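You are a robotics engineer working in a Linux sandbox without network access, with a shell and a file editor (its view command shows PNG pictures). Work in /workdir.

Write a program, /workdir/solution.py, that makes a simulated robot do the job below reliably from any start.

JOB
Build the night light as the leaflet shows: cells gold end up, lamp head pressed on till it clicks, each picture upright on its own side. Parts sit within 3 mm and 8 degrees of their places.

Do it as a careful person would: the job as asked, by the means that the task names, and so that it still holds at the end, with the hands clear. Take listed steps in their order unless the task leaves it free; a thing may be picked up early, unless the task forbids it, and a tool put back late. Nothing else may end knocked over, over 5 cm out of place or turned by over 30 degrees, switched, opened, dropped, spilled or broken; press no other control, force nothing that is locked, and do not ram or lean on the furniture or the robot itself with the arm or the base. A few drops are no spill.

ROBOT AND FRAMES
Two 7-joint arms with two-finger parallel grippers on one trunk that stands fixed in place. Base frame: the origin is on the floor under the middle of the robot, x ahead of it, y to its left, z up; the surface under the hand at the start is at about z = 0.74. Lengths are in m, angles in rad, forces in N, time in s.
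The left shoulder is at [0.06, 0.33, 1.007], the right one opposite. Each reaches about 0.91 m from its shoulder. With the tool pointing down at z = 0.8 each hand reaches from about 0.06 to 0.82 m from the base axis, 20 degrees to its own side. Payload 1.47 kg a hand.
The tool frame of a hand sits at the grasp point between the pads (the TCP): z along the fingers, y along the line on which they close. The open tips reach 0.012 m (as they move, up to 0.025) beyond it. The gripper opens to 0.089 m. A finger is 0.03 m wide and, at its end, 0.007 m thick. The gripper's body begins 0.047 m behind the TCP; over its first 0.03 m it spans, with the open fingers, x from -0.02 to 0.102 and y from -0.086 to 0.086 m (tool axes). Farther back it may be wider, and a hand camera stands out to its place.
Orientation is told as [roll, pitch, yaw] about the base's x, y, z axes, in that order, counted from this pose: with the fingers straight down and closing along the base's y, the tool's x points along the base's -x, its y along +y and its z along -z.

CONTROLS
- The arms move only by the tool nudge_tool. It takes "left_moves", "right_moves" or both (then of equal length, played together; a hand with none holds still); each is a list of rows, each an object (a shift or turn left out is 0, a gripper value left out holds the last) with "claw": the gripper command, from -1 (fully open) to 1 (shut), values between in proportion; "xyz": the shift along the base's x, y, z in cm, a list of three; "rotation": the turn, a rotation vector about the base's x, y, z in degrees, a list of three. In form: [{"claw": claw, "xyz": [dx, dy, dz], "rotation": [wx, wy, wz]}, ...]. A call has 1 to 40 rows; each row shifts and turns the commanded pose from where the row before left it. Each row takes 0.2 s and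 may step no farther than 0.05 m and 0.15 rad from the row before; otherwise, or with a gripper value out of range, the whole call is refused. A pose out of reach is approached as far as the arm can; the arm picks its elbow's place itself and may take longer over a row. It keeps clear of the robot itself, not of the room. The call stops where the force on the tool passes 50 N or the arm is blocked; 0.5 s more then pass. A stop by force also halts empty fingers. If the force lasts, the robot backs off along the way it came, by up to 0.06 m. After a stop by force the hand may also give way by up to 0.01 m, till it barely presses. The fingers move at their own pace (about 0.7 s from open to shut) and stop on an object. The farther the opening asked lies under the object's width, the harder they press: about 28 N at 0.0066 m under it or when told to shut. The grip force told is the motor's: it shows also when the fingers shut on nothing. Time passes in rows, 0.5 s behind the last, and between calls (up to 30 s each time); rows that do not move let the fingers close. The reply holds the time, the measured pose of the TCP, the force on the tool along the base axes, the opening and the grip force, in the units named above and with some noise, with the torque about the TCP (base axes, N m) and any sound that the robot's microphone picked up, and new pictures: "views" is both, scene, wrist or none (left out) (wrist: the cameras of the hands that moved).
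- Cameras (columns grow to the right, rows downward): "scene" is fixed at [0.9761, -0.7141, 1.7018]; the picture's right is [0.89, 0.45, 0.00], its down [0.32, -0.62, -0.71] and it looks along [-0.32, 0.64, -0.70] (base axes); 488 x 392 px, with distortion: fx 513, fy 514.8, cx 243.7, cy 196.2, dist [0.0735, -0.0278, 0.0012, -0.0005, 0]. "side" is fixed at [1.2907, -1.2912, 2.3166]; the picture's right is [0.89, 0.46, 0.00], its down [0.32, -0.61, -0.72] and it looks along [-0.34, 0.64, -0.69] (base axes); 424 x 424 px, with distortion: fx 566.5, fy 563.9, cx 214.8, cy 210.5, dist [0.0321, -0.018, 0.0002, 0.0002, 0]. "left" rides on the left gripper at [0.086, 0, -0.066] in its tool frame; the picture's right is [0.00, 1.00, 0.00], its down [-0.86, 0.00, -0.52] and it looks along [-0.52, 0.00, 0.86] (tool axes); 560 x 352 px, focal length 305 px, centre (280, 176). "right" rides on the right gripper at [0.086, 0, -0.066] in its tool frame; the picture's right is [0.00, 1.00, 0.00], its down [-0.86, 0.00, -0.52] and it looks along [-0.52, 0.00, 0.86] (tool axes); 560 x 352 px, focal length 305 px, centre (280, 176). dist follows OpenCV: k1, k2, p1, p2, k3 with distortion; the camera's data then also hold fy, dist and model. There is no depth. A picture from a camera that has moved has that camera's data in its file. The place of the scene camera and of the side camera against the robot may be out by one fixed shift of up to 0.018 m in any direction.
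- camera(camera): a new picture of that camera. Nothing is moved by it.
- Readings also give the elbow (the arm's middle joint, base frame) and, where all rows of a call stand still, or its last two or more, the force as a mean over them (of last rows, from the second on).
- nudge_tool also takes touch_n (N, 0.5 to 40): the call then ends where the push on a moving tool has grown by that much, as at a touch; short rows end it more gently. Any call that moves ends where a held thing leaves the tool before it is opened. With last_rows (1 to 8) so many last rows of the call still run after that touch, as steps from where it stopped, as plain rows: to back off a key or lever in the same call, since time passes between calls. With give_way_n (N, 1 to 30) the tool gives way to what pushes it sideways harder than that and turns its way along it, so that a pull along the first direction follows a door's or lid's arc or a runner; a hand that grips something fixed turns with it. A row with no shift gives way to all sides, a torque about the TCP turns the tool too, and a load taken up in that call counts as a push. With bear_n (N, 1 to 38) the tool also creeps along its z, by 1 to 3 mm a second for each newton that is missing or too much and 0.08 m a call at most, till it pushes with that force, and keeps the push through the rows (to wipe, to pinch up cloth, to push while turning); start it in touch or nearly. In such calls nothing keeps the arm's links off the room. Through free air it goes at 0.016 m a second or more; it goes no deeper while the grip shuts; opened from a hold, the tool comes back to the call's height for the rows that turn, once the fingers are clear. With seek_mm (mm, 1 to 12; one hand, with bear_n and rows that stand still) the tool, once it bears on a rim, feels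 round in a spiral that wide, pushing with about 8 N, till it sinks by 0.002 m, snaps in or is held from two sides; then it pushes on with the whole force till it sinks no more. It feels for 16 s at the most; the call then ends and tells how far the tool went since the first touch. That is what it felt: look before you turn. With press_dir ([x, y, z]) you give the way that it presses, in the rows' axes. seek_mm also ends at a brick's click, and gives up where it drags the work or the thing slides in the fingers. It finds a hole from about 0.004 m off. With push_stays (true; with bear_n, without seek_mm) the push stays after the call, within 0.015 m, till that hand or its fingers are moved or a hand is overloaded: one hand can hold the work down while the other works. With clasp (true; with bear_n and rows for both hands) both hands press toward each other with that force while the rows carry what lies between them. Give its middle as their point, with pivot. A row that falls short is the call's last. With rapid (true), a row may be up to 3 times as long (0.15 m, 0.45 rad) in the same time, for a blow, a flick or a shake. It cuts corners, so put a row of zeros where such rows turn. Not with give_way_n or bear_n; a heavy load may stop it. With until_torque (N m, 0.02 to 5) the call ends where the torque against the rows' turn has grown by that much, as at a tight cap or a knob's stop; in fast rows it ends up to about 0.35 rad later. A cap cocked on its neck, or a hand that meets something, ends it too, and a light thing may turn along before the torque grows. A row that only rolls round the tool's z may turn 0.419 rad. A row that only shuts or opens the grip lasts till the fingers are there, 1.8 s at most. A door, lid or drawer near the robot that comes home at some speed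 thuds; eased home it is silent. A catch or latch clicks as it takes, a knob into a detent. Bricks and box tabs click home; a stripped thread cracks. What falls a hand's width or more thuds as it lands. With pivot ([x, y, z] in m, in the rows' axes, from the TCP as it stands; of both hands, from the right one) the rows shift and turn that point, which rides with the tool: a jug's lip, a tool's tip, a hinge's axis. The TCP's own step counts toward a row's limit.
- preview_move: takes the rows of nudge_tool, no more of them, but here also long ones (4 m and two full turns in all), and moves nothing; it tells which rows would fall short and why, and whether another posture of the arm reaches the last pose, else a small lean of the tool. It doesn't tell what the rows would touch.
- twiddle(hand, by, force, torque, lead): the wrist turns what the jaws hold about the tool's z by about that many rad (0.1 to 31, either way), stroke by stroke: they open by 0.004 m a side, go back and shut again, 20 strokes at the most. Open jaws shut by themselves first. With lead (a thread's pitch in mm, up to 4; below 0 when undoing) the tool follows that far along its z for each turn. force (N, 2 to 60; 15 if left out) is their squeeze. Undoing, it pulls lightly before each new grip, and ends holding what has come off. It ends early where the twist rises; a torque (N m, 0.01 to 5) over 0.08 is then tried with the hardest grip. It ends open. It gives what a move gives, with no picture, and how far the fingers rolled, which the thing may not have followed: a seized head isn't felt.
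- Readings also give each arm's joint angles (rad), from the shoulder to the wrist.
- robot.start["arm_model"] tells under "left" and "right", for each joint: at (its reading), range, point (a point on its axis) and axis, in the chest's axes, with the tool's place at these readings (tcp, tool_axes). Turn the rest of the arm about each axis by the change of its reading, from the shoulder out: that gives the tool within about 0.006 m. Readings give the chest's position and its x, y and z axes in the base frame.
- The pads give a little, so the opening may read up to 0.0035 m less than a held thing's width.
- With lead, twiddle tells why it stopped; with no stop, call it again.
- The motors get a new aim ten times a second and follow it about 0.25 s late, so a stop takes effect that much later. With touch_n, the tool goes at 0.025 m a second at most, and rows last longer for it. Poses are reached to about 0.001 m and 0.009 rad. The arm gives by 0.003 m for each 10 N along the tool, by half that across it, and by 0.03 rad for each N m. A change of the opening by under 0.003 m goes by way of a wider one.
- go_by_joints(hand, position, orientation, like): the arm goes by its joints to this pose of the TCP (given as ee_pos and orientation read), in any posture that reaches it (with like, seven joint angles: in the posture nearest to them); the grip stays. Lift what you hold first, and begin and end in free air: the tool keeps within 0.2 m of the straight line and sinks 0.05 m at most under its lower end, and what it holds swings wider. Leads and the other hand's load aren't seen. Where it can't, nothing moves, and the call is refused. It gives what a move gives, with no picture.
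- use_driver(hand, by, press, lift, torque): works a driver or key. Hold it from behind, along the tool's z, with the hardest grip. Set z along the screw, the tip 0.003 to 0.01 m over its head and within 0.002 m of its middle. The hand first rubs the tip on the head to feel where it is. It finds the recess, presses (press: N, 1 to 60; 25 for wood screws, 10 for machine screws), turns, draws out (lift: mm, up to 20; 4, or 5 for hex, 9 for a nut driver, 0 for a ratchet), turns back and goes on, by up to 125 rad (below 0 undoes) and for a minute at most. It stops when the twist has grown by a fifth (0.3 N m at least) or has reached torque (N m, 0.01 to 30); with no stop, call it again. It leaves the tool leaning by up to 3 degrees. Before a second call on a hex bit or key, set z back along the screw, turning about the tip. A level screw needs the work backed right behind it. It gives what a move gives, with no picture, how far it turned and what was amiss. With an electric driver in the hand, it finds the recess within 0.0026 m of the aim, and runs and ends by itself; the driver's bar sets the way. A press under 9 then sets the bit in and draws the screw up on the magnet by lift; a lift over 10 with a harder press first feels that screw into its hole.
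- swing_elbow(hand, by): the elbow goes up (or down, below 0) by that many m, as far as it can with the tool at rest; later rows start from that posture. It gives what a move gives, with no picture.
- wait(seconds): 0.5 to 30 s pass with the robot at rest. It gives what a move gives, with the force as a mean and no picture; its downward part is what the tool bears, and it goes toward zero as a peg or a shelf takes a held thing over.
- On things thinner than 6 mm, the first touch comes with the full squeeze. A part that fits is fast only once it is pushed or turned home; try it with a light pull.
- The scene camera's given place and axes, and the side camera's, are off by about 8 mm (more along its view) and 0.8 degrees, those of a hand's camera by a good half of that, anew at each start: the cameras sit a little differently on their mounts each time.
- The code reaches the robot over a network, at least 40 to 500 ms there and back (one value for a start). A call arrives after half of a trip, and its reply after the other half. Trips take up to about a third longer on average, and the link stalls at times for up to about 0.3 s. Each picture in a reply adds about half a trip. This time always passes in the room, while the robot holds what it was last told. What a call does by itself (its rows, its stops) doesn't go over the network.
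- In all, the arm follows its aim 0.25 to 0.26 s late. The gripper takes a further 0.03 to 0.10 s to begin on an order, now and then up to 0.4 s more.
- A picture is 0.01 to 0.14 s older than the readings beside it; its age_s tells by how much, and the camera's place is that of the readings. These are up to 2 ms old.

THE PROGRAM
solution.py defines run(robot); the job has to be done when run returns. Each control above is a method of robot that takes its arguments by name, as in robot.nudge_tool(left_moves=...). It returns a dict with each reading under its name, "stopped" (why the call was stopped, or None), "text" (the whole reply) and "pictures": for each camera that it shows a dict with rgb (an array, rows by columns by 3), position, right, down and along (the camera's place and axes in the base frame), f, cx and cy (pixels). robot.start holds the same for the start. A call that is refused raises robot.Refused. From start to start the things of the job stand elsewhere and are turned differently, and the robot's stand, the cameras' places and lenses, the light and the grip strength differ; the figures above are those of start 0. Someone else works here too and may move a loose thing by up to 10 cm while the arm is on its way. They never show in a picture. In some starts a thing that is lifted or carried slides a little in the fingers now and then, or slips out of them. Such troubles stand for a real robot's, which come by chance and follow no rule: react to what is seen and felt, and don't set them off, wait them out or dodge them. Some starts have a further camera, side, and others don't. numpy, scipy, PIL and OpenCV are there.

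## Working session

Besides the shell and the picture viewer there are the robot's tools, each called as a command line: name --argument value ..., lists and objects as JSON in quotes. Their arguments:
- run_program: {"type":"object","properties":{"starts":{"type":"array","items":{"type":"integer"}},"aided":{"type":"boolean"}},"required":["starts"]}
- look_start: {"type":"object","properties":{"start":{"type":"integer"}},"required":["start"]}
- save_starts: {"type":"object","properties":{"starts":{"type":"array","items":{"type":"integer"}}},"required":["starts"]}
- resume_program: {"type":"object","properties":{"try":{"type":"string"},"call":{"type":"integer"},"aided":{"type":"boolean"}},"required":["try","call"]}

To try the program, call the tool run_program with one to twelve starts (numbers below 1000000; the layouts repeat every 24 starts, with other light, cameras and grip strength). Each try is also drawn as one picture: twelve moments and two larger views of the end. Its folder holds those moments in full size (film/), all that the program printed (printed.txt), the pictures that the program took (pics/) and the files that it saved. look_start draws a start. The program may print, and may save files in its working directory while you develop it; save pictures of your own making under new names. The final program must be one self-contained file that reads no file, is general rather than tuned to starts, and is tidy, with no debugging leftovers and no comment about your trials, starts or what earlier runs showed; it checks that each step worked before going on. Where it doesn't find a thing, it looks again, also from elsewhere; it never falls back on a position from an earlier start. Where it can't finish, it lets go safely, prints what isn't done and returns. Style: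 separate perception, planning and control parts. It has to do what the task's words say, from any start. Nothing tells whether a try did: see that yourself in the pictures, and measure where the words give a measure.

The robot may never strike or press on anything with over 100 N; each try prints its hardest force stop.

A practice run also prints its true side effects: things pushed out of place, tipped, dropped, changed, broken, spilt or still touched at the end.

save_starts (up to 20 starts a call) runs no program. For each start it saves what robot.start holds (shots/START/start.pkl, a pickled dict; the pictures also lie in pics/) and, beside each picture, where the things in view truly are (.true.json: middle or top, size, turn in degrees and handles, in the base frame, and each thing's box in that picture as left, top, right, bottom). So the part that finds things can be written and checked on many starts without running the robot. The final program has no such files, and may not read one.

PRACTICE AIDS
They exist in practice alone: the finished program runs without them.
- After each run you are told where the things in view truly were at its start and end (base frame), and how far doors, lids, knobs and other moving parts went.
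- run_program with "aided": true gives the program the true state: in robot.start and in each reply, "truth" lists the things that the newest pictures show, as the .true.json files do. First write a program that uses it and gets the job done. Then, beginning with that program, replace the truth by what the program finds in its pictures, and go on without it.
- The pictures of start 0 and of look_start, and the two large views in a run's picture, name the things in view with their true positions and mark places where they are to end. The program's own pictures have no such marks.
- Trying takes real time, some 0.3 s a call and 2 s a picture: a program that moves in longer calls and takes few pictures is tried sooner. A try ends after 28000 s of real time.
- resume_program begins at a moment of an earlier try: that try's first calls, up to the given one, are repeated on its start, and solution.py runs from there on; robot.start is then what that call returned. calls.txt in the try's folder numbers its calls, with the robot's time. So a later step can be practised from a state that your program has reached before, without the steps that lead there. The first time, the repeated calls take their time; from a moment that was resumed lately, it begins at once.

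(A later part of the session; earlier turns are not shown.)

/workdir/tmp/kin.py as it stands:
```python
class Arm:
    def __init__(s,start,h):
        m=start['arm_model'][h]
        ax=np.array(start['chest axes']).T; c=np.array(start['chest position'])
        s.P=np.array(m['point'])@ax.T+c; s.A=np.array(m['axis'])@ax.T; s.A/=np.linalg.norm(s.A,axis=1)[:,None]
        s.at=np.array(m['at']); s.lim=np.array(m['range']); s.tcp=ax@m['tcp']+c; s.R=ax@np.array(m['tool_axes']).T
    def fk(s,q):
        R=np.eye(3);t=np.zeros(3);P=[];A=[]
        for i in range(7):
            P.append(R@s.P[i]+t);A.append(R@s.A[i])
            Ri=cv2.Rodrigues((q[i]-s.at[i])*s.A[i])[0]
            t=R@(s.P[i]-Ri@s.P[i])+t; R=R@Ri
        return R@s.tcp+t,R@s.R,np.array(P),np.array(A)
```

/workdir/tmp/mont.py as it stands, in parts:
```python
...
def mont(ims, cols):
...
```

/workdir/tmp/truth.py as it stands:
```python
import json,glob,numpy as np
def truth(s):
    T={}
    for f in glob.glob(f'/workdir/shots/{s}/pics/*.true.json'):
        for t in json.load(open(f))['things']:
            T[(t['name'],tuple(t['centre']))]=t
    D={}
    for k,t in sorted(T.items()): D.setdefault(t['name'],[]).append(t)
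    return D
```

View /workdir/tmp/m.png

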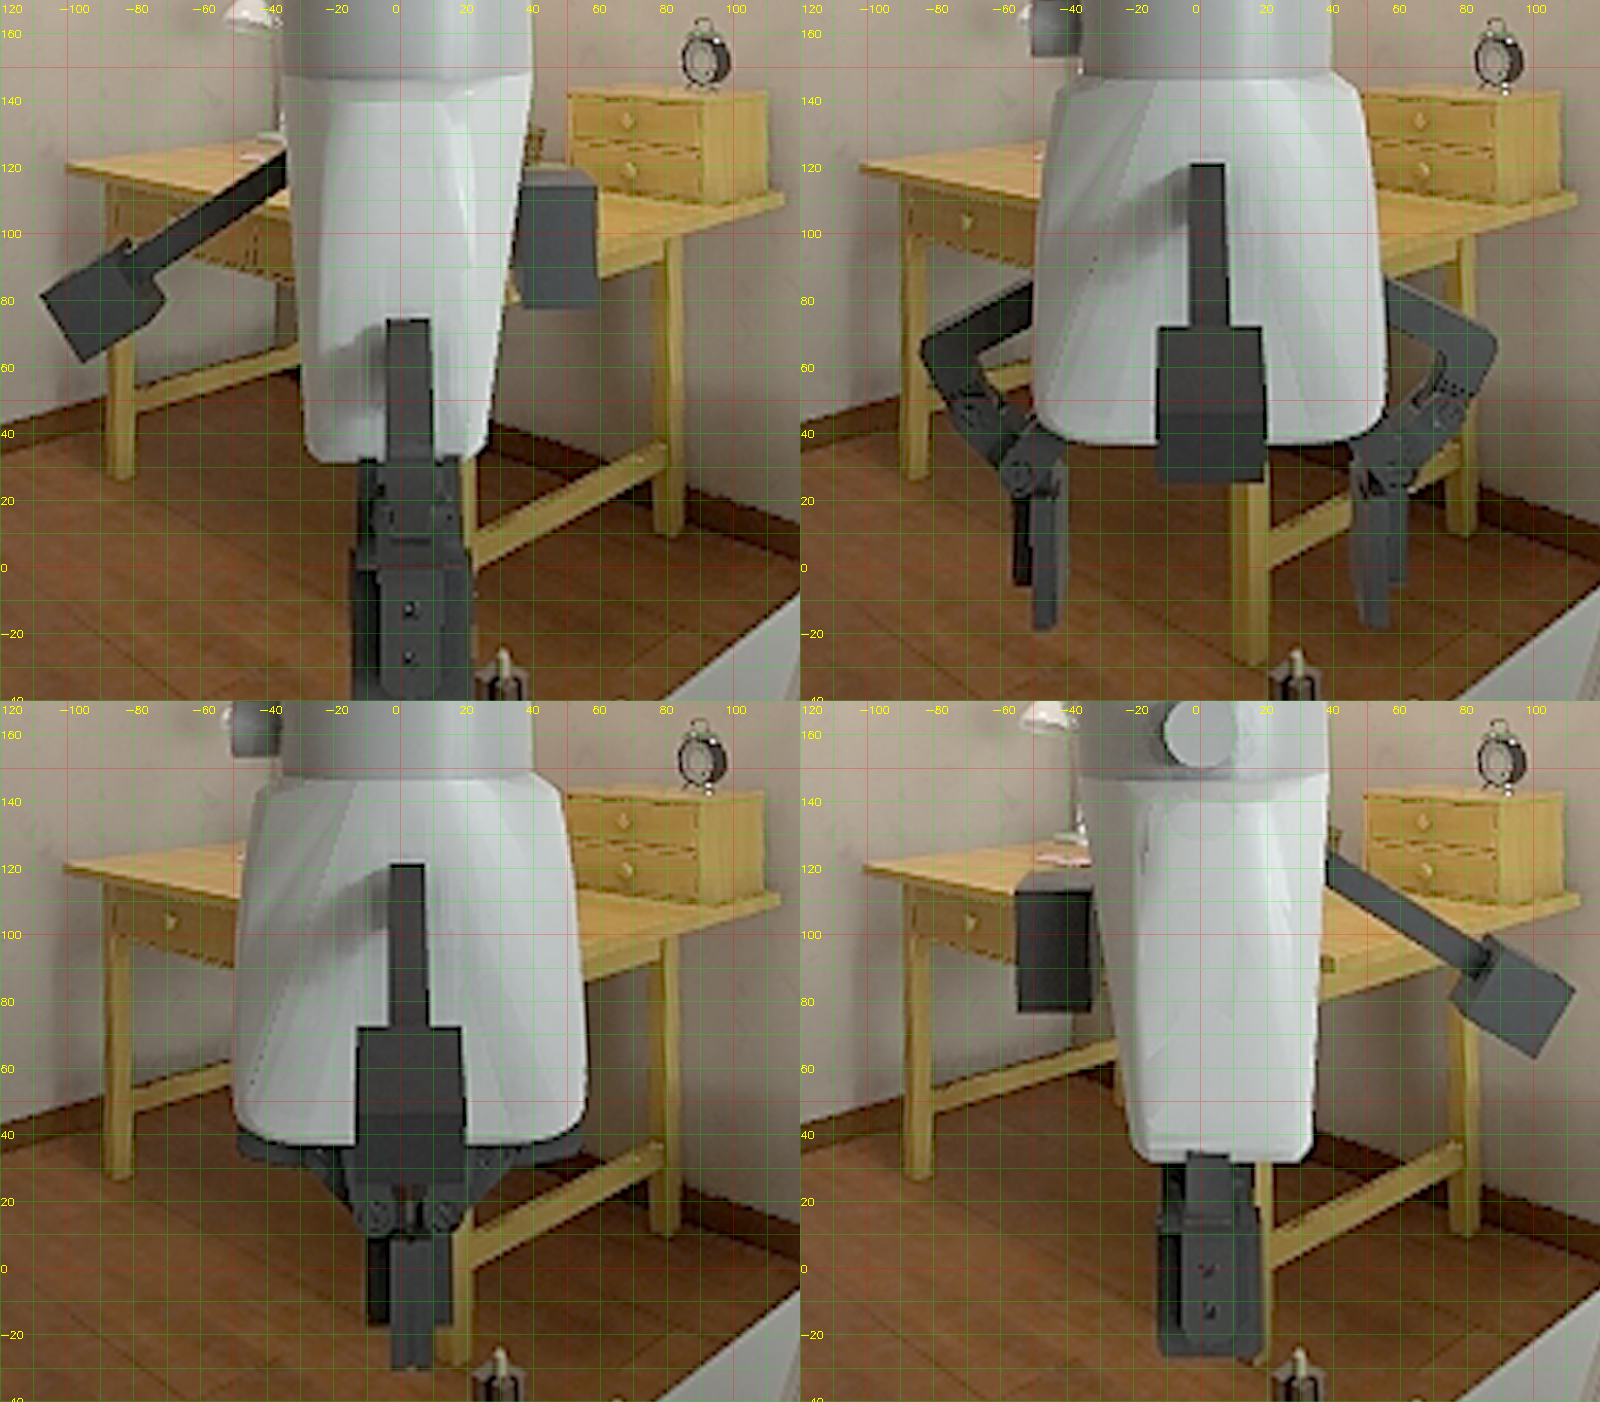

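```bash
cd /workdir
mkdir -p src; cat > src/a_head.py <<'E'
"""Builds the night light kit as its leaflet shows.

The file has five parts: geometry, the kit's shapes, perception (finding the
parts in the hand cameras' pictures), planning (arm, grasp and path) and
control (moves, grips and the steps of the job).
"""
import itertools

import cv2
import numpy as np
from scipy.spatial.transform import Rotation

MM = 0.001
HANDS = ("left", "right")
X, Y, Z = np.eye(3)


# ----------------------------------------------------------------------------
# Geometry: poses are 4 x 4 matrices
# ----------------------------------------------------------------------------

def pose(position=(0, 0, 0), rotation=None):
    T = np.eye(4)
    T[:3, 3] = position
    if rotation is not None:
        T[:3, :3] = rotation
    return T


def turn(vector):
    return cv2.Rodrigues(np.asarray(vector, float))[0]


def turn_vector(R):
    return Rotation.from_matrix(R).as_rotvec()


def upright(x, y, z, yaw=0.0):
    return pose((x, y, z), turn(Z * yaw))


def inverse(T):
    return pose(-T[:3, :3].T @ T[:3, 3], T[:3, :3].T)


def apply(T, points):
    return np.asarray(points) @ T[:3, :3].T + T[:3, 3]


def shifted(T, shift):
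    return pose(T[:3, 3] + shift, T[:3, :3])


def yaw_of(T):
    return np.arctan2(T[1, 0] - T[0, 1], T[0, 0] + T[1, 1])


def lean_of(T):
    return np.arccos(np.clip(T[2, 2], -1, 1))


def wrap(angle, period=2 * np.pi):
    return (angle + period / 2) % period - period / 2


def unit(v):
    return v / np.maximum(np.linalg.norm(v, axis=-1, keepdims=True), 1e-12)


def norm(v):
    return np.linalg.norm(v, axis=-1)

E
cat > tmp/fit0.py <<'E'
import sys,pickle
exec(open('/workdir/src/a_head.py').read())
from scipy.ndimage import map_coordinates
np.set_printoptions(precision=3,suppress=True,linewidth=160)
def seg(a,b,n):
    a=np.array(a,float);b=np.array(b,float); t=(np.arange(n)+.5)/n
    return a+t[:,None]*(b-a),np.tile(unit(b-a),(n,1))
def sq(cx,cy,hx,hy,z,n,trim):
    o=[seg((cx-hx*trim,cy-hy,z),(cx+hx*trim,cy-hy,z),n),seg((cx+hx,cy-hy*trim,z),(cx+hx,cy+hy*trim,z),n),seg((cx+hx*trim,cy+hy,z),(cx-hx*trim,cy+hy,z),n),seg((cx-hx,cy+hy*trim,z),(cx-hx,cy-hy*trim,z),n)]
    return o
def circ(cx,cy,r,z,n):
    a=np.arange(n)*2*np.pi/n
    return [(np.c_[cx+r*np.cos(a),cy+r*np.sin(a),np.full(n,z)],np.c_[-np.sin(a),np.cos(a),0*a])]
def cat(o): return np.vstack([a for a,b in o])*MM,np.vstack([b for a,b in o])
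C4=[(1,1),(-1,1),(-1,-1),(1,-1)]
def base(d):
    o=sq(0,0,d['bh'],d['bh'],d['bz'],24,.85)
    for a,b in C4: o+=sq(a*d['bp'],b*d['bp'],d['bs'],d['bs'],d['bz'],4,.7)
    for a in (1,-1): o+=circ(a*d['cx'],0,d['cr'],d['cz'],20)
    return cat(o)
def frame(d):
    o=sq(0,0,d['fh'],d['fh'],d['fz'],24,.85)+sq(0,0,d['fw'],d['fw'],d['fz'],12,.85)
    for a,b in C4: o+=circ(a*d['fp'],b*d['fp'],d['fr'],d['fz'],12)
    return cat(o)
def holder(d):
    o=sq(0,0,d['hx'],d['hy'],d['hz'],24,.85)
    for a in (1,-1):
        o+=circ(a*d['px'],d['cy'],d['clr'],d['clz'],20)
        for y in (d['py0'],d['py1']): o+=sq(a*d['px'],y,d['ph'],d['ph'],d['pz'],6,.8)
    return cat(o)
D=dict(bh=60,bz=18,bp=48,bs=6,cx=8.5,cr=7.7,cz=38,fh=60,fz=11,fw=28,fp=48,fr=4,hx=59,hy=79,hz=18,px=30,cy=-55,clr=7,clz=54,py0=0,py1=56,ph=9,pz=130)
CAM=pose((0.086,0,-0.066),np.array([[0,1,0],[-0.8557,0,-0.5174],[-0.5174,0,0.8557]]).T)
def campose(p): 
    R=np.c_[p['right'],p['down'],p['along']]; u,_,v=np.linalg.svd(R); return pose(p['position'],u@v)
run='runs/005_start2/'
V={n:pickle.load(open(run+n+'.pkl','rb')) for n in 'post0 post1 post2 cell0 frame0 base0 base1 base2'.split()}
for n,v in V.items():
    tool=pose(v['last']['left_ee_pos'],Rotation.from_euler('xyz',v['last']['left_orientation']).as_matrix()@np.diag([-1.,1,-1]))
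    M=inverse(tool)@campose(v['pic']); print(n,M[:3,3]*1000,np.degrees(turn_vector(CAM[:3,:3].T@M[:3,:3])))
obj=[(base,[.549+.002*np.sin(np.radians(50)),.004+.002*np.cos(np.radians(50)),np.radians(-50)]),(frame,[.362,.091,np.radians(-47)]),(holder,[.478,.206,np.radians(-40)])]
keys=list(D)
x=np.r_[np.zeros(7),np.concatenate([o[1] for o in obj]),[D[k] for k in keys]]
x0=x.copy(); sig=np.r_[[.004]*3,[.006]*3,3,[.01,.01,.1]*3,[1.5]*len(keys)]
def model(x):
    d=dict(zip(keys,x[16:])); P=[];T=[]
    for i,(f,_) in enumerate(obj):
        p,t=f(d); W=upright(x[7+3*i],x[8+3*i],.74,x[9+3*i]); P.append(apply(W,p)); T.append(t@W[:3,:3].T)
    P=np.vstack(P);T=np.vstack(T); out=[]
    for v in V.values():
        C=inverse(campose(v['pic'])@pose(x[:3],turn(x[3:6]))); f=304.6+x[6]
        a=apply(C,P);b=apply(C,P+T*1e-4)
        ua=a[:,:2]/a[:,2:]*f+[279.5,175.5]; ub=b[:,:2]/b[:,2:]*f+[279.5,175.5]
        out.append((ua,unit(ub-ua),a[:,2]))
    return out
for it,rng in enumerate([8,8,6,5,4,3,3,2,2,2,1.5,1.5,1.5]):
    m=model(x); obs=[]
    for (u,t,z),v in zip(m,V.values()):
        n=np.c_[t[:,1],-t[:,0]]; s=np.arange(-rng-1,rng+1.01,.25)
        im=cv2.GaussianBlur(v['pic']['rgb'].astype(np.float32),(0,0),.6)
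        pr=0
        for k in (-1,0,1):
            g=(u[:,None]+n[:,None]*s[None,:,None]+k*t[:,None]).astype(np.float32)
            pr=pr+cv2.remap(im,g[...,0],g[...,1],cv2.INTER_CUBIC)/3
        gr=norm(pr[:,4:]-pr[:,:-4]); sc=s[2:-2]; k=(gr*np.exp(-.5*(sc/rng)**2)).argmax(1); 
        for _ in range(3):
            k=np.clip(k,1,len(sc)-2); i=np.arange(len(k)); k=k+(gr[i,k+1]>gr[i,k]).astype(int)-(gr[i,k-1]>gr[i,k])
        ok=(k>0)&(k<len(sc)-1); k=np.clip(k,1,len(sc)-2)
        a,b,c=gr[i,k-1],gr[i,k],gr[i,k+1]; off=sc[k]+.25*np.clip(.5*(a-c)/np.minimum(a-2*b+c,-1e-6),-1,1)
        ok&=(b>8)&(z>.05)&(u[:,0]>5)&(u[:,0]<555)&(u[:,1]>5)&(u[:,1]<347)&~((u[:,1]>235)&(abs(u[:,0]-280)>110))
        obs.append((ok,u+n*off[:,None],n))
    def res(x): return np.concatenate([((u-o)*n).sum(1)[ok] for (u,t,z),(ok,o,n) in zip(model(x),obs)])
    for _ in range(3):
        r=res(x); J=np.array([(res(x+e*sig*1e-3)-r)*1e3 for e in np.eye(len(x))]).T
        w=1/(1+(r/(rng/5))**2)/.5**2
        H=J.T@(J*w[:,None])+np.eye(len(x)); x=x-sig*np.linalg.solve(H,J.T@(w*r)+(x-x0)/sig)
sd=sig*np.sqrt(np.diag(np.linalg.inv(H)))
print(len(r),np.median(abs(r)),'cam',x[:3]*1000,np.degrees(x[3:6]),x[6],'sd',sd[:3]*1000,np.degrees(sd[3:6]),sd[6])
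print(x[7:16].reshape(3,3)*[1000,1000,57.3]); print({k:(round(a,2),round(b,2)) for k,a,b in zip(keys,x[16:].tolist(),sd[16:].tolist())})
pickle.dump(x,open('tmp/x0.pkl','wb'))
sys.path.insert(0,'tmp'); from mont import mont
ims=[]
for (u,t,z),(n,v) in zip(model(x),V.items()):
    im=cv2.resize((255*(v['pic']['rgb'][:,:,::-1]/255.)**.65).astype(np.uint8),None,fx=4,fy=4,interpolation=cv2.INTER_CUBIC)
    for p in u[z>0]: 
        if abs(p).max()<2000: cv2.circle(im,tuple(((p+.5)*4-.5).round().astype(int).tolist()),1,(0,255,0),-1)
    if n in('base1','post1'): ims.append(im[:1150,620:1620])
cv2.imwrite('tmp/m.png',mont(ims,2))
E
python3 tmp/fit0.py
```

```text
post0 [ 88.139   0.578 -64.902] [ 0.001 -0.059 -0.018]
post1 [ 86.611   1.275 -66.644] [ 0.009 -0.041  0.   ]
post2 [ 87.301   1.316 -66.424] [-0.03  -0.108 -0.004]
cell0 [ 86.114   0.604 -66.542] [ 0.131 -0.137 -0.094]
frame0 [ 85.971   0.734 -66.415] [-0.079 -0.183 -0.096]
base0 [ 87.494  -0.426 -65.7  ] [ 0.005 -0.026 -0.009]
base1 [ 85.985   1.786 -66.157] [ 0.018 -0.026 -0.076]
base2 [ 87.656   0.257 -66.664] [-0.017 -0.03  -0.045]
1977 0.16764992183038446 cam [-0.629 -1.949 -2.787] [-0.368  0.43   0.161] -0.4949808951119257 sd [0.068 0.091 0.241] [0.02  0.018 0.01 ] 0.37546965741442495
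[[549.96    6.681 -50.122]
 [361.463  93.116 -46.901]
 [476.995 207.648 -39.633]]
{'bh': (60.94, 0.03), 'bz': (20.16, 0.13), 'bp': (46.93, 0.03), 'bs': (5.81, 0.02), 'cx': (8.58, 0.04), 'cr': (7.51, 0.03), 'cz': (38.14, 0.15), 'fh': (61.0, 0.03), 'fz': (10.99, 0.14), 'fw': (29.93, 0.04), 'fp': (47.01, 0.03), 'fr': (4.05, 0.03), 'hx': (60.01, 0.04), 'hy': (80.02, 0.05), 'hz': (18.07, 0.14), 'px': (29.96, 0.03), 'cy': (-55.11, 0.08), 'clr': (6.82, 0.04), 'clz': (54.43, 0.16), 'py0': (-0.04, 0.08), 'py1': (55.01, 0.09), 'ph': (8.88, 0.03), 'pz': (128.82, 0.14)}
```

View /workdir/tmp/m.png

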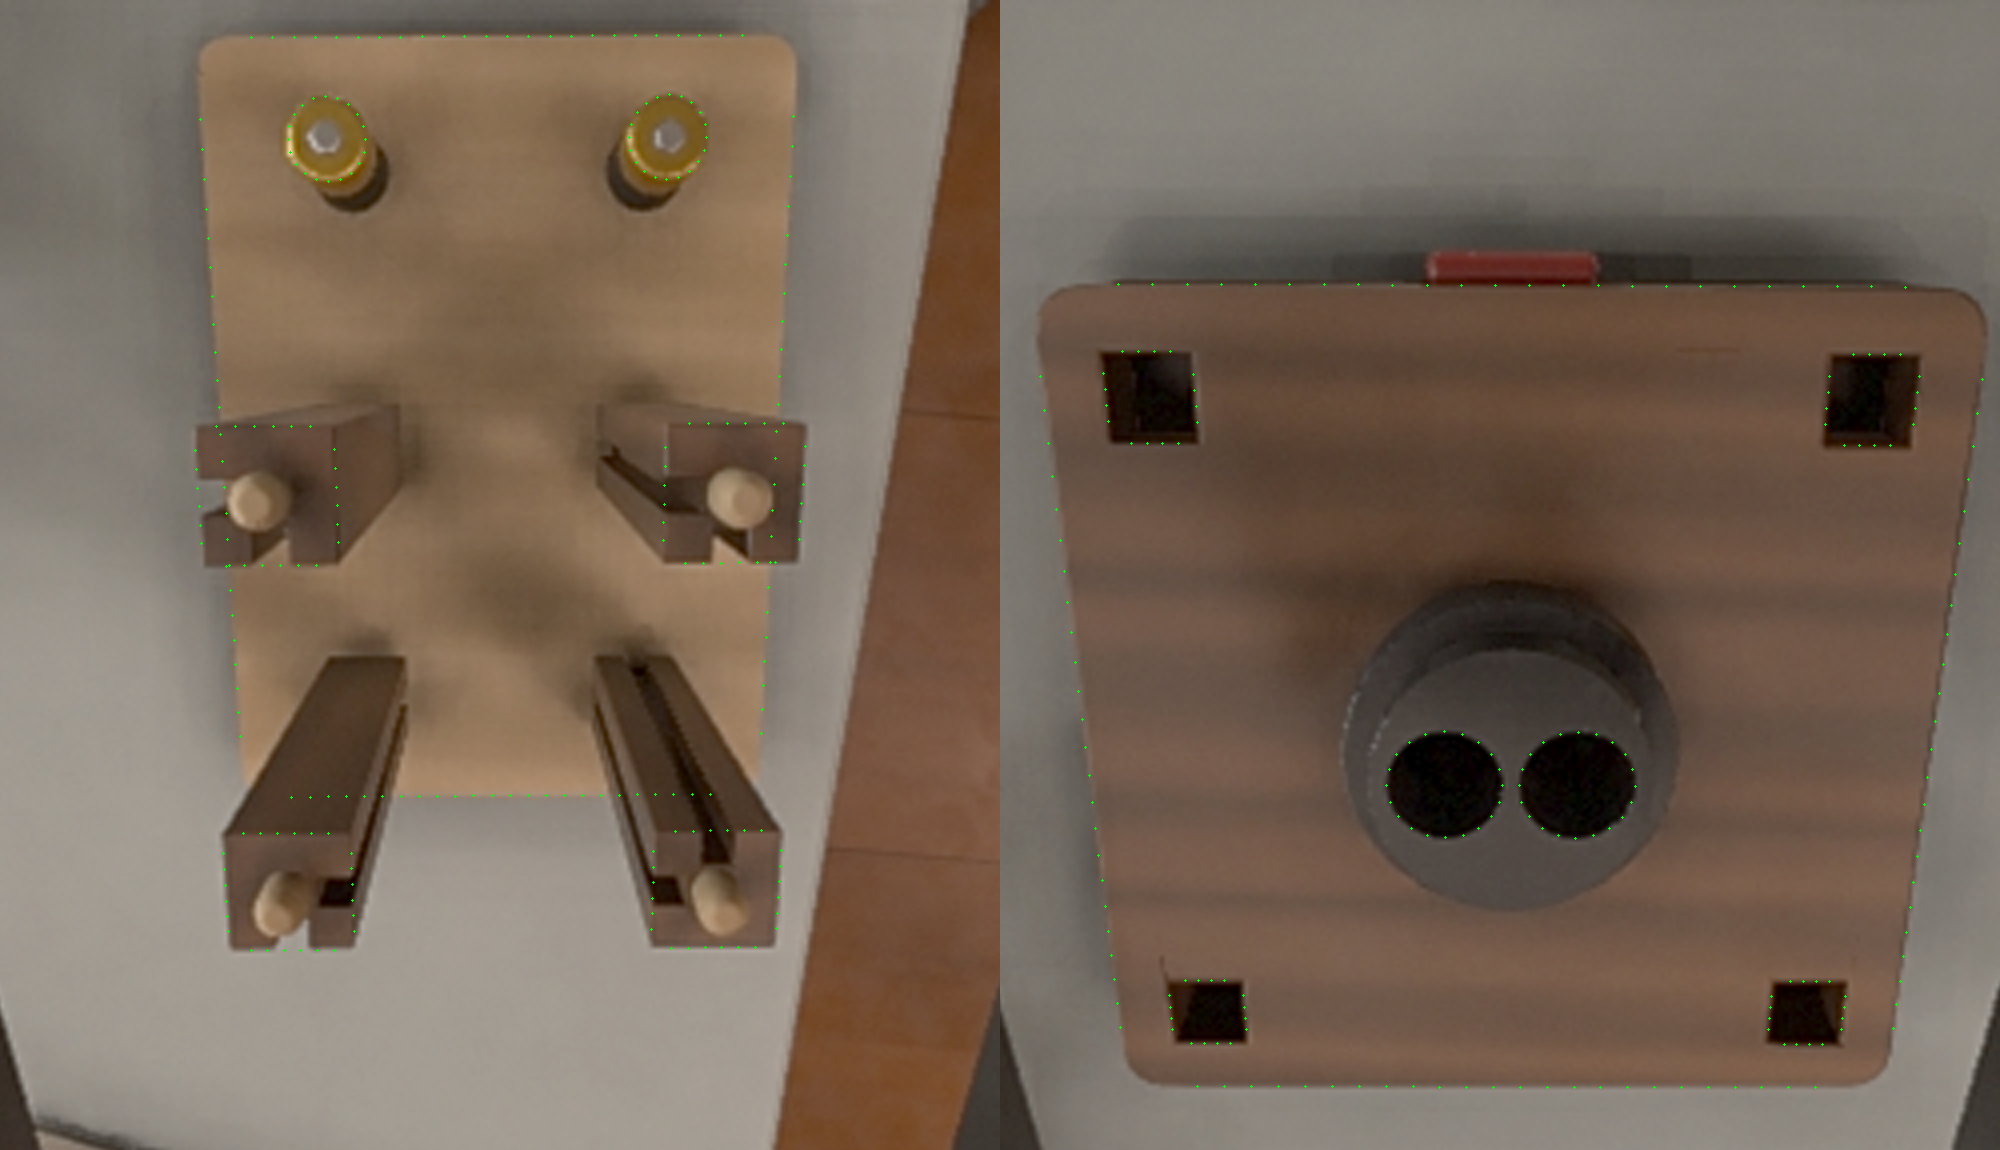

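```bash
cd /workdir; python3 - <<'E'
import sys,pickle,glob
exec(open('/workdir/src/a_head.py').read())
np.set_printoptions(precision=2,suppress=True,linewidth=160)
CAM=pose((0.086,0,-0.066),np.array([[0,1,0],[-0.8557,0,-0.5174],[-0.5174,0,0.8557]]).T)
def campose(p): 
    R=np.c_[p['right'],p['down'],p['along']]; u,_,v=np.linalg.svd(R); return pose(p['position'],u@v)
def show(n,pic,last,h):
    tool=pose(last[h+'_ee_pos'],Rotation.from_euler('xyz',last[h+'_orientation']).as_matrix()@np.diag([-1.,1,-1]))
    C=campose(pic); M=inverse(tool)@C
    print(n,'tool',M[:3,3]*1000,'base',(C[:3,3]-(tool@CAM)[:3,3])*1000,'yaw %.0f'%np.degrees(last[h+'_orientation'][2]),np.degrees(turn_vector(CAM[:3,:3].T@M[:3,:3])))
for f in sorted(glob.glob('runs/006_start2/own*.pkl'))+sorted(glob.glob('runs/004_start0/leaf*.pkl')):
    d=pickle.load(open(f,'rb')); show(f[-9:],d['pic'],d['last'],'left')
for s in range(6):
    st=pickle.load(open(f'shots/{s}/start.pkl','rb'))
    for h in HANDS: show(f'{s} {h}',st['pictures'][h],st,h)
E
```

```text
/own0.pkl tool [ 87.1   0.5 -66.3] base [-1.1  0.5  0.3] yaw 0 [ 0.   -0.03  0.02]
/own1.pkl tool [ 85.97   1.02 -66.57] base [-1.02  0.03  0.57] yaw 90 [ 0.08  0.02 -0.  ]
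/own2.pkl tool [ 85.57   1.12 -66.37] base [-1.12  0.43  0.37] yaw 90 [ 0.09  0.01 -0.  ]
/own3.pkl tool [ 85.43  -0.67 -66.67] base [-0.57  0.67  0.67] yaw 180 [0.04 0.03 0.08]
/own4.pkl tool [ 86.91  -0.94 -66.45] base [-0.94  0.9   0.44] yaw -90 [0.   0.02 0.04]
/own5.pkl tool [ 86.91  -0.94 -66.45] base [-0.94  0.9   0.44] yaw -90 [0.   0.02 0.04]
/own6.pkl tool [ 86.91  -0.94 -66.45] base [-0.94  0.9   0.44] yaw -90 [0.   0.02 0.04]
/own7.pkl tool [ 86.91  -0.94 -66.45] base [-0.94  0.9   0.44] yaw -90 [0.   0.02 0.04]
/own8.pkl tool [ 86.91  -0.94 -66.45] base [-0.94  0.9   0.44] yaw -90 [0.   0.03 0.04]
/own9.pkl tool [ 86.9   -0.84 -66.44] base [-0.84  0.9   0.44] yaw -90 [0.   0.03 0.04]
leaf0.pkl tool [ 85.76  -0.19 -65.41] base [ 0.4   0.24 -0.48] yaw 55 [-0.04  0.08  0.01]
leaf1.pkl tool [ 85.95  -0.7  -66.01] base [ 0.6  -0.36  0.02] yaw 55 [-0.03  0.03  0.01]
leaf2.pkl tool [ 85.84  -0.64 -65.87] base [ 0.64 -0.21 -0.07] yaw 55 [0.1  0.05 0.01]
leaf3.pkl tool [ 85.79  -0.67 -66.7 ] base [ 0.54 -0.41  0.73] yaw 55 [ 0.03  0.02 -0.02]
leaf4.pkl tool [ 85.71  -0.37 -65.83] base [ 0.49  0.06 -0.07] yaw 55 [-0.01  0.02 -0.02]
leaf5.pkl tool [ 84.71  -0.69 -67.28] base [1.03 0.27 1.63] yaw 55 [ 0.07 -0.11 -0.09]
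leaf6.pkl tool [ 85.7    0.33 -65.5 ] base [-0.01  0.56 -0.37] yaw 55 [0.07 0.11 0.01]
0 left tool [ 85.4   0.4 -66.3] base [0.6 0.4 0.3] yaw 0 [-0.    0.02 -0.05]
0 right tool [ 86.    1.1 -65.1] base [-0.   1.1 -0.9] yaw 0 [-0.    0.02 -0.05]
1 left tool [ 86.47  -0.93 -66.77] base [-0.47 -0.93  0.77] yaw 0 [ 0.06 -0.05  0.05]
1 right tool [ 86.   -1.2 -65.3] base [-0.  -1.2 -0.7] yaw 0 [ 0.01 -0.03 -0.06]
2 left tool [ 87.3   0.5 -66.4] base [-1.3  0.5  0.4] yaw 0 [-0.   -0.03  0.02]
2 right tool [ 87.8  -0.8 -65.1] base [-1.8 -0.8 -0.9] yaw 0 [ 0.   -0.03 -0.01]
3 left tool [ 86.   -1.  -66.2] base [-0.  -1.   0.2] yaw 0 [0.   0.03 0.02]
3 right tool [ 85.1  -0.2 -65.2] base [ 0.9 -0.2 -0.8] yaw 0 [0.   0.02 0.01]
4 left tool [ 85.9  -0.7 -66.4] base [ 0.1 -0.7  0.4] yaw 0 [-0.01 -0.1   0.02]
4 right tool [ 85.2   0.3 -65.5] base [ 0.8  0.3 -0.5] yaw 0 [-0.   -0.09  0.02]
5 left tool [ 86.1  -0.6 -66.7] base [-0.1 -0.6  0.7] yaw 0 [ 0.05 -0.04 -0.01]
5 right tool [ 85.2  -0.3 -65.3] base [ 0.8 -0.3 -0.7] yaw 0 [ 0.03 -0.02 -0.01]
```

```bash
cd /workdir
cat > tmp/surv.py <<'E'
R0=np.diag([-1.,1,-1])
def tool_rot(h,a): return turn(Z*h)@turn(Y*a)@R0
def run(robot):
    import pickle
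    st=robot.start; sc=st['pictures']['scene']
    c=sc['position']+sc['along']*(0.78-sc['position'][2])/sc['along'][2]
    print('aim',c.round(3))
    out={'start':st,'views':[]}
    last=st
    def cur(h): return np.array(last[h+'_ee_pos']),np.array(last[h+'_orientation'])
    def go(h,p,e):
        nonlocal last
        p0,e0=cur(h); e=np.array(e,float); s=1 if h=='left' else -1
        e0[2]=s*((s*e0[2]+1)%(2*np.pi)-1); e[2]=s*((s*e[2]+1)%(2*np.pi)-1)
        n=int(max(norm(p-p0)/.045,norm(e-e0)/.14))+1
        Rs=[Rotation.from_euler('xyz',e0+(e-e0)*k/n) for k in range(n+1)]
        rows=[{'xyz':((p-p0)/n*100).tolist(),'rotation':(b*a.inv()).as_rotvec(degrees=True).tolist()} for a,b in zip(Rs,Rs[1:])]+[{'xyz':[0,0,0]}]*2
        last=robot.nudge_tool(**{h+'_moves':rows},views='none')
        print(h,last['stopped'],(cur(h)[0]-p).round(3),last[h+'_joint angles'],last[h+'_elbow'])
    def look(h,xy,z):
        S=np.array([.06,.33 if h=='left' else -.33]); az=np.arctan2(*(xy-S)[::-1]); d=min(norm(xy-S),0.72); xy=S+d*np.array([np.cos(az),np.sin(az)])
        R=tool_rot(az+np.pi,np.radians(31)); p=np.r_[xy,z]-R@[.086,0,-.066]
        go(h,p,[0,np.radians(31),az+np.pi]); out['views'].append((h,robot.camera(camera=h)['pictures'][h]))
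    for h in ('right','left'):
        p,e=cur(h); go(h,np.array([p[0],p[1],1.09]),e)
    go('right',np.array([.33,-.42,1.09]),[0,0,-np.pi])
    look('left',c[:2]+[-.12,.1],1.17); look('left',c[:2]+[.1,.1],1.17)
    go('left',np.array([.33,.45,1.09]),[0,0,np.pi])
    look('right',c[:2]+[-.1,-.1],1.17); look('right',c[:2]+[.1,-.1],1.17)
    pickle.dump(out,open('survey.pkl','wb'))
E
cat src/a_head.py tmp/surv.py > solution.py; python3 - <<'E'
import sys; sys.path.insert(0,'tmp')
from truth import *
import pickle
o=[]
for s in range(24):
    st=pickle.load(open(f'shots/{s}/start.pkl','rb')); sc=st['pictures']['scene']
    c=sc['position']+sc['along']*(0.78-sc['position'][2])/sc['along'][2]
    o.append((np.array(truth(s)['night light base'][0]['centre'])-c)[:2].round(2).tolist())
print(o)
E
```

```text
[[0.04, -0.11], [-0.01, -0.08], [0.03, -0.14], [-0.02, 0.02], [0.03, -0.05], [-0.03, 0.03], [0.07, -0.09], [-0.08, -0.09], [0.02, -0.07], [-0.08, 0.07], [0.01, -0.02], [-0.04, 0.12], [0.02, 0.08], [0.16, 0.03], [0.03, -0.07], [0.03, -0.09], [0.02, -0.11], [0.08, -0.05], [0.01, -0.07], [-0.07, 0.01], [0.07, -0.07], [-0.02, -0.11], [-0.01, -0.08], [-0.06, 0.06]]
```

run_program --starts '[13,19]'

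```text
start 13: the program ran to its end; ended at 25 s after 12 calls; force stops 0; side effects: none; picture: runs/007_start13/film.png
truly, at the start (base frame, m): night light base middle [0.483, 0.454, 0.759], turned 7.0 degrees; battery cell middle [0.296, 0.427, 0.77], turned -1.0 degrees; battery cell middle [0.356, 0.426, 0.77], turned -1.0 degrees; grooved post middle [0.297, 0.482, 0.812], turned -1.0 degrees; grooved post middle [0.357, 0.481, 0.812], turned -1.0 degrees; grooved post middle [0.298, 0.537, 0.812], turned -91.0 degrees; grooved post middle [0.358, 0.536, 0.812], turned 89.0 degrees; cat panel middle [0.667, 0.508, 0.8], turned -2.0 degrees; moon panel middle [0.665, 0.428, 0.8], turned -2.0 degrees; cloud panel middle [0.669, 0.548, 0.8], turned -2.0 degrees; star panel middle [0.666, 0.468, 0.8], turned -2.0 degrees; top frame middle [0.353, 0.289, 0.745], turned -160.0 degrees; lantern roof middle [0.717, 0.333, 0.764], turned 37.0 degrees; lamp head middle [0.517, 0.306, 0.771], turned -120.0 degrees; post holder middle [0.328, 0.48, 0.749], turned -1.0 degrees; night light leaflet middle [0.481, 0.746, 0.873], turned -14.0 degrees
truly, at the end (base frame, m): night light base middle [0.483, 0.454, 0.759], turned 7.0 degrees; battery cell middle [0.296, 0.427, 0.77], turned -1.0 degrees; battery cell middle [0.356, 0.426, 0.77], turned -1.0 degrees; grooved post middle [0.297, 0.482, 0.812], turned -1.0 degrees; grooved post middle [0.357, 0.481, 0.812], turned -1.0 degrees; grooved post middle [0.298, 0.537, 0.812], turned -91.0 degrees; grooved post middle [0.358, 0.536, 0.812], turned 89.0 degrees; cat panel middle [0.667, 0.508, 0.8], turned -2.0 degrees; moon panel middle [0.665, 0.428, 0.8], turned -2.0 degrees; cloud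 panel middle [0.669, 0.548, 0.8], turned -2.0 degrees; star panel middle [0.666, 0.468, 0.8], turned -2.0 degrees; top frame middle [0.353, 0.289, 0.745], turned -160.0 degrees; lantern roof middle [0.717, 0.333, 0.764], turned 37.0 degrees; lamp head middle [0.517, 0.306, 0.771], turned -120.0 degrees; post holder middle [0.328, 0.48, 0.749], turned -1.0 degrees; night light leaflet middle [0.481, 0.746, 0.873], turned -14.0 degrees
aim [0.327 0.424 0.78 ]
right None [ 0. -0.  0.] [0.742, 0.038, 0.087, 1.642, -0.003, 1.461, -2.311] [0.1045, -0.2847, 1.2976]
left None [-0. -0.  0.] [-0.946, -0.286, 0.457, 1.95, 0.126, 1.45, 2.621] [0.0594, 0.2858, 1.2986]
right None [ 0.001  0.001 -0.   ] [-0.115, -0.66, -0.136, 2.257, -0.08, 1.541, -0.218] [-0.0776, -0.3232, 1.2689]
left None [ 0.125 -0.001  0.01 ] [-2.901, -1.573, 0.572, 2.03, 0.939, 2.693, 3.058] [0.3529, 0.2888, 1.0486]
left None [-0.084 -0.014  0.011] [-2.899, -1.573, 0.572, 2.028, 0.937, 2.693, 3.058] [0.3499, 0.2861, 1.0513]
left None [-0.022  0.041 -0.01 ] [-2.899, -1.573, 0.572, 2.028, 0.937, 2.693, 3.058] [0.3499, 0.2861, 1.0513]
right None [ 0.005 -0.033  0.002] [0.286, 0.112, 1.059, 1.869, -0.195, 0.71, 0.175] [0.101, -0.2712, 1.2938]
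right None [-0.172 -0.01   0.002] [0.29, 0.115, 1.058, 1.868, -0.201, 0.712, 0.18] [0.1021, -0.2705, 1.2964]

start 19: the program ran to its end; ended at 23 s after 12 calls; force stops 0; side effects: none; picture: runs/007_start19/film.png
truly, at the start (base frame, m): night light base middle [0.606, -0.087, 0.759], turned -70.0 degrees; battery cell middle [0.497, 0.096, 0.77], turned -54.0 degrees; battery cell middle [0.533, 0.048, 0.77], turned -54.0 degrees; grooved post middle [0.541, 0.129, 0.812], turned -54.0 degrees; grooved post middle [0.577, 0.08, 0.812], turned -54.0 degrees; grooved post middle [0.585, 0.161, 0.812], turned -144.0 degrees; grooved post middle [0.621, 0.113, 0.812], turned 36.0 degrees; cat panel middle [0.82, -0.16, 0.8], turned -55.0 degrees; moon panel middle [0.754, -0.205, 0.8], turned -55.0 degrees; cloud panel middle [0.852, -0.137, 0.8], turned -55.0 degrees; star panel middle [0.787, -0.182, 0.8], turned -55.0 degrees; top frame middle [0.413, 0.007, 0.745], turned -42.0 degrees; lantern roof middle [0.671, -0.296, 0.764], turned 106.0 degrees; lamp head middle [0.554, -0.238, 0.771], turned -10.0 degrees; post holder middle [0.559, 0.103, 0.749], turned -54.0 degrees; night light leaflet middle [0.811, 0.202, 0.873], turned -43.0 degrees
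truly, at the end (base frame, m): night light base middle [0.606, -0.087, 0.759], turned -70.0 degrees; battery cell middle [0.497, 0.096, 0.77], turned -54.0 degrees; battery cell middle [0.533, 0.048, 0.77], turned -54.0 degrees; grooved post middle [0.541, 0.129, 0.812], turned -54.0 degrees; grooved post middle [0.577, 0.08, 0.812], turned -54.0 degrees; grooved post middle [0.585, 0.161, 0.812], turned -144.0 degrees; grooved post middle [0.621, 0.113, 0.812], turned 36.0 degrees; cat panel middle [0.82, -0.16, 0.8], turned -55.0 degrees; moon panel middle [0.754, -0.205, 0.8], turned -55.0 degrees; cloud panel middle [0.852, -0.137, 0.8], turned -55.0 degrees; star panel middle [0.787, -0.182, 0.8], turned -55.0 degrees; top frame middle [0.413, 0.007, 0.745], turned -42.0 degrees; lantern roof middle [0.671, -0.296, 0.764], turned 106.0 degrees; lamp head middle [0.554, -0.238, 0.771], turned -10.0 degrees; panel holder middle [0.803, -0.172, 0.755], turned -55.0 degrees
aim [ 0.675 -0.095  0.78 ]
right None [-0.001  0.001  0.001] [1.538, -0.644, -0.955, 1.944, -0.513, 1.602, -2.468] [0.0967, -0.4809, 1.2572]
left None [ 0.001 -0.001  0.002] [0.894, -0.26, -0.407, 1.929, -0.103, 1.452, -2.628] [0.0564, 0.3638, 1.3001]
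right None [ 0.    -0.001 -0.001] [0.375, -0.757, -0.443, 2.248, -0.3, 1.599, 0.037] [-0.0873, -0.4117, 1.2506]
left None [ 0.001  0.002 -0.001] [0.723, -0.127, -0.14, 2.101, -0.026, 0.628, 0.016] [0.0775, 0.328, 1.3047]
left None [-0.001 -0.003  0.   ] [0.667, 0.316, -0.276, 1.571, 0.131, 0.724, -0.079] [0.1754, 0.2544, 1.27]
left None [ 0.     0.005 -0.002] [0.337, -0.735, -0.497, 2.222, -0.328, 1.588, -0.052] [-0.0844, 0.4061, 1.2537]
right None [-0.    -0.001  0.001] [0.628, -0.353, -0.342, 2.286, -0.206, 0.658, 0.15] [0.0259, -0.3748, 1.2978]
right None [ 0.001  0.001 -0.001] [0.543, 0.333, -0.421, 1.567, 0.208, 0.73, -0.126] [0.1916, -0.2746, 1.2705]
```

```bash
cd /workdir; cat > src/d_arm.py <<'E'

# ----------------------------------------------------------------------------
# Planning: what the arms can reach
# ----------------------------------------------------------------------------

FINGERS_DOWN = np.diag([-1.0, 1.0, -1.0])


def tool_rotation(heading, tilt=0.0, roll=0.0):
    """The camera faces along heading; a tilt above 0 raises it over the fingers."""
    return Rotation.from_euler("xyz", [roll, tilt, heading]).as_matrix() @ FINGERS_DOWN


def tool_angles(T):
    """Roll, tilt and heading of a tool pose."""
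    return Rotation.from_matrix(T[:3, :3] @ FINGERS_DOWN).as_euler("xyz")


class Arm:
    """Kinematics of one arm, in the posture with the elbow straight up."""

    WRIST_STOP = 2.7    # joint 7 is kept within this, well short of its ends

    def __init__(self, start, hand):
        model = start["arm_model"][hand]
        chest = pose(start["chest position"], np.array(start["chest axes"]).T)
        undo, points, axes = np.eye(4), [], []
        for angle, point, axis in zip(model["at"], model["point"], model["axis"]):
            points.append(apply(undo, point))
            axes.append(undo[:3, :3] @ axis)
            R = turn(-angle * unit(np.array(axis)))
            undo = undo @ pose(point - R @ point, R)
        self.shoulder = apply(chest, points[1])
        self.upper, self.fore = points[3] - points[1], points[5] - points[3]
        self.wrist = apply(undo, model["tcp"]) - points[5]
        self.sense = np.sign(axes[0][2])
        self.limits = np.array(model["range"])
        self.length = norm(self.upper) + norm(self.fore)

    def azimuth(self, point):
        return np.arctan2(point[1] - self.shoulder[1], point[0] - self.shoulder[0])

    def posture(self, T):
        """Joint angles, spare reach, elbow and wrist centre for a tool pose."""
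        a, b = norm(self.upper), norm(self.fore)
        axis = T[:3, 2]
        flange = T[:3, 3] - self.wrist[2] * axis - self.shoulder
        forearm = unit(flange)
        for _ in range(6):
            wrist = flange + self.wrist[0] * unit(forearm - (forearm @ axis) * axis)
            span = np.clip(norm(wrist), abs(a - b) + 0.01, self.length - 1e-4)
            rise = np.arctan2(wrist[2], norm(wrist[:2]))
            upper = np.pi / 2 - rise - np.arccos((a * a + span * span - b * b) / (2 * a * span))
            fore = np.pi / 2 - rise + np.arccos((b * b + span * span - a * a) / (2 * b * span))
            pitch = fore - np.arctan2(self.fore[0], self.fore[2])
            out = unit(wrist * [1, 1, 0])
            forearm = out * np.sin(pitch) + Z * np.cos(pitch)
        swing = np.arctan2(out[1], out[0])
        q2 = upper - np.arctan2(self.upper[0], self.upper[2])
        W = turn(Y * -pitch) @ turn(Z * -swing) @ T[:3, :3] @ turn(Z * np.pi)
        q5, q6, q7 = np.arctan2(W[1, 2], W[0, 2]), np.arccos(np.clip(W[2, 2], -1, 1)), np.arctan2(W[2, 1], -W[2, 0])
        joints = np.array([self.sense * swing, q2, 0.0, pitch - q2, self.sense * q5, q6, self.sense * q7])
        elbow = self.shoulder + a * (out * np.sin(upper) + Z * np.cos(upper))
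        return joints, self.length - norm(wrist), elbow, self.shoulder + wrist

    def strain(self, T, wrist_stop=WRIST_STOP):
        """0 for an easy pose, more near a limit, infinite out of reach."""
        q, spare, _, _ = self.posture(T)
        inside = np.all((q > self.limits[:, 0] + 0.12)[:6] & (q < self.limits[:, 1] - 0.12)[:6])
        if spare < 5 * MM or not inside or abs(q[6]) > wrist_stop or abs(q[4]) > 1.6 or q[5] < 0.3:
            return np.inf
        return (max(0.0, 1 - spare / 0.03) ** 2 + max(0.0, abs(q[6]) - 2.3) + max(0.0, 0.55 - q[5]) * 2
                + max(0.0, q[3] - 2.6))

    def sweep(self, A, B, wrist_angle=None, stride=0.04, twist=0.13):
        """Tool poses from A to B, turning the way round that joint 7 allows."""
        a, b = tool_angles(A), tool_angles(B)
        first, last = self.posture(A)[0][6], self.posture(B)[0][6]
        if wrist_angle is not None:
            first = wrist_angle + wrap(first - wrist_angle)
        guess = -self.sense * (last - first) + wrap(self.azimuth(B[:3, 3]) - self.azimuth(A[:3, 3]))
        change = wrap(b - a)
        if norm(B[:3, 3] - A[:3, 3]) > 0.03 or norm(change) > 0.2:
            change[2] = guess + wrap(change[2] - guess)
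        count = int(max(norm(B[:3, 3] - A[:3, 3]) / stride, (abs(change[2]) + norm(change[:2])) / twist)) + 1
        poses = []
        for share in np.arange(1, count + 1) / count:
            roll, tilt, heading = a + share * change
            poses.append(pose(A[:3, 3] + share * (B[:3, 3] - A[:3, 3]), tool_rotation(heading, tilt, roll)))
        return poses
E
cat > tmp/surv.py <<'E'
def run(robot):
    import pickle
    st=robot.start; sc=st['pictures']['scene']
    c=sc['position']+sc['along']*(0.78-sc['position'][2])/sc['along'][2]
    out={'start':st,'views':[]}
    last=st; arms={h:Arm(st,h) for h in HANDS}
    def cur(h): r,t,y=last[h+'_orientation']; return pose(last[h+'_ee_pos'],tool_rotation(y,t,r))
    def go(h,T):
        nonlocal last
        Ps=[cur(h)]+arms[h].sweep(cur(h),T,last[h+'_joint angles'][6])
        rows=[{'xyz':((b-a)[:3,3]*100).tolist(),'rotation':np.degrees(turn_vector(b[:3,:3]@a[:3,:3].T)).tolist()} for a,b in zip(Ps,Ps[1:])]+[{'xyz':[0,0,0]}]*2
        for k in range(0,len(rows),40): last=robot.nudge_tool(**{h+'_moves':rows[k:k+40]},views='none')
        e=(cur(h)-T)[:3,3]
        log.append(f"{h} {last['stopped']} {e.round(3)} {last[h+'_joint angles']} {arms[h].posture(T)[0].round(2)} {last[h+'_elbow']}")
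        if norm(e)>.008: print(log[-1])
    log=[]
    def look(h,xy,z):
        arm=arms[h]; az=arm.azimuth(xy); d=max(norm(xy-arm.shoulder[:2]),.42)
        while True:
            xy=arm.shoulder[:2]+d*np.array([np.cos(az),np.sin(az)])
            R=tool_rotation(az+np.pi,np.radians(31)); T=pose(np.r_[xy,z]-R@[.086,0,-.066],R)
            if arm.strain(T)<.5 or d<.3: break
            d-=.02
        go(h,T); out['views'].append((h,robot.camera(camera=h)['pictures'][h]))
    for h in ('right','left'):
        T=cur(h); T[2,3]=1.09; go(h,T)
    go('right',pose([.33,-.42,1.09],tool_rotation(np.pi)))
    look('left',c[:2]+[-.12,.1],1.17); look('left',c[:2]+[.1,.1],1.17)
    go('left',pose([.33,.45,1.09],tool_rotation(np.pi)))
    look('right',c[:2]+[-.1,-.15],1.17); look('right',c[:2]+[.12,-.15],1.17)
    pickle.dump(out,open('survey.pkl','wb')); open('log.txt','w').write('\n'.join(log))
E
cat src/a_head.py src/d_arm.py tmp/surv.py > solution.py; cat src/a_head.py src/d_arm.py tmp/kin.py | sed 's/^class Arm:$/class Arm:/' > /dev/null; python3 - <<'E'
import pickle
exec(open('src/a_head.py').read()); exec(open('tmp/kin.py').read().replace('class Arm','class FK')); exec(open('src/d_arm.py').read())
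np.set_printoptions(precision=3,suppress=True,linewidth=160)
st=pickle.load(open('shots/3/start.pkl','rb'))
rng=np.random.default_rng(0)
for h in HANDS:
    a=Arm(st,h); f=FK(st,h); print(a.shoulder,a.upper,a.fore,a.wrist,a.sense,a.length)
    for i in range(6):
        T=pose([rng.uniform(.4,.7),rng.uniform(-.1,.1),rng.uniform(.8,1)],tool_rotation(rng.uniform(-3,3),rng.uniform(-.6,.6)))
        q,sp,e,w=a.posture(T); p,R,P,A=f.fk(q)
        print(q,round(sp,3),(p-T[:3,3])*1000,np.degrees(norm(turn_vector(R@T[:3,:3].T))).round(2),(P[3]-e)*1000,a.strain(T))
E
```

```text
[0.06  0.33  1.007] [ 0.052 -0.     0.293] [-0.078  0.     0.343] [-0.076 -0.     0.247] -1.0 0.6488934459679536
[ 0.682  0.66   0.     1.658 -0.504  0.652  1.301] 0.123 [ 0.132  0.222 -0.027] 0.03 [0.04  0.049 0.   ] 0.0
[ 0.348  1.125  0.     0.435  0.32   2.002 -2.459] -0.088 [-80.102  29.319 -21.743] 0.03 [0.032 0.087 0.   ] inf
[ 0.71   0.961  0.     0.64  -0.242  1.406  1.076] 0.005 [ 0.155  0.211 -0.025] 0.03 [0.056 0.065 0.   ] inf
[0.559 0.02  0.    2.216 0.075 0.832 2.45 ] 0.248 [0.107 0.104 0.008] 0.03 [-0.005 -0.008  0.   ] 0.15000177583822127
[ 0.808  0.231  0.     1.859  0.159  1.041 -1.53 ] 0.164 [0.163 0.11  0.011] 0.03 [0.012 0.012 0.   ] 0.0
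[ 0.392  0.125  0.     1.814  0.192  1.221 -1.704] 0.154 [0.107 0.152 0.014] 0.03 [0.002 0.004 0.   ] 0.0
[ 0.06  -0.33   1.007] [0.053 0.    0.293] [-0.077  0.     0.342] [-0.076 -0.     0.247] 1.0 0.6487545146018983
[ 0.52   0.694  0.     1.458 -0.026  1.01   2.347] 0.088 [-0.151  0.298  0.001] 0.03 [-0.053  0.092  0.   ] 0.04671899794103185
[0.584 0.297 0.    1.623 0.159 1.299 1.072] 0.117 [-0.169  0.212 -0.01 ] 0.03 [-0.034  0.051  0.   ] 0.0
[ 0.568  0.44   0.     1.6   -0.146  1.102 -1.535] 0.113 [-0.113  0.265  0.01 ] 0.03 [-0.042  0.066  0.   ] 0.0
[ 0.407  0.45   0.     1.703  0.162  0.605 -0.354] 0.132 [-0.13   0.283 -0.009] 0.03 [-0.032  0.073  0.   ] 0.0
[ 0.453  1.023  0.     0.435 -0.008  1.88  -0.042] -0.005 [-4.087 -1.667 -1.615] 0.03 [-0.057  0.116  0.   ] inf
[ 0.855  0.455  0.     1.465 -0.325  1.654 -0.626] 0.089 [-0.129  0.194  0.024] 0.03 [-0.061  0.053  0.   ] 0.0
```

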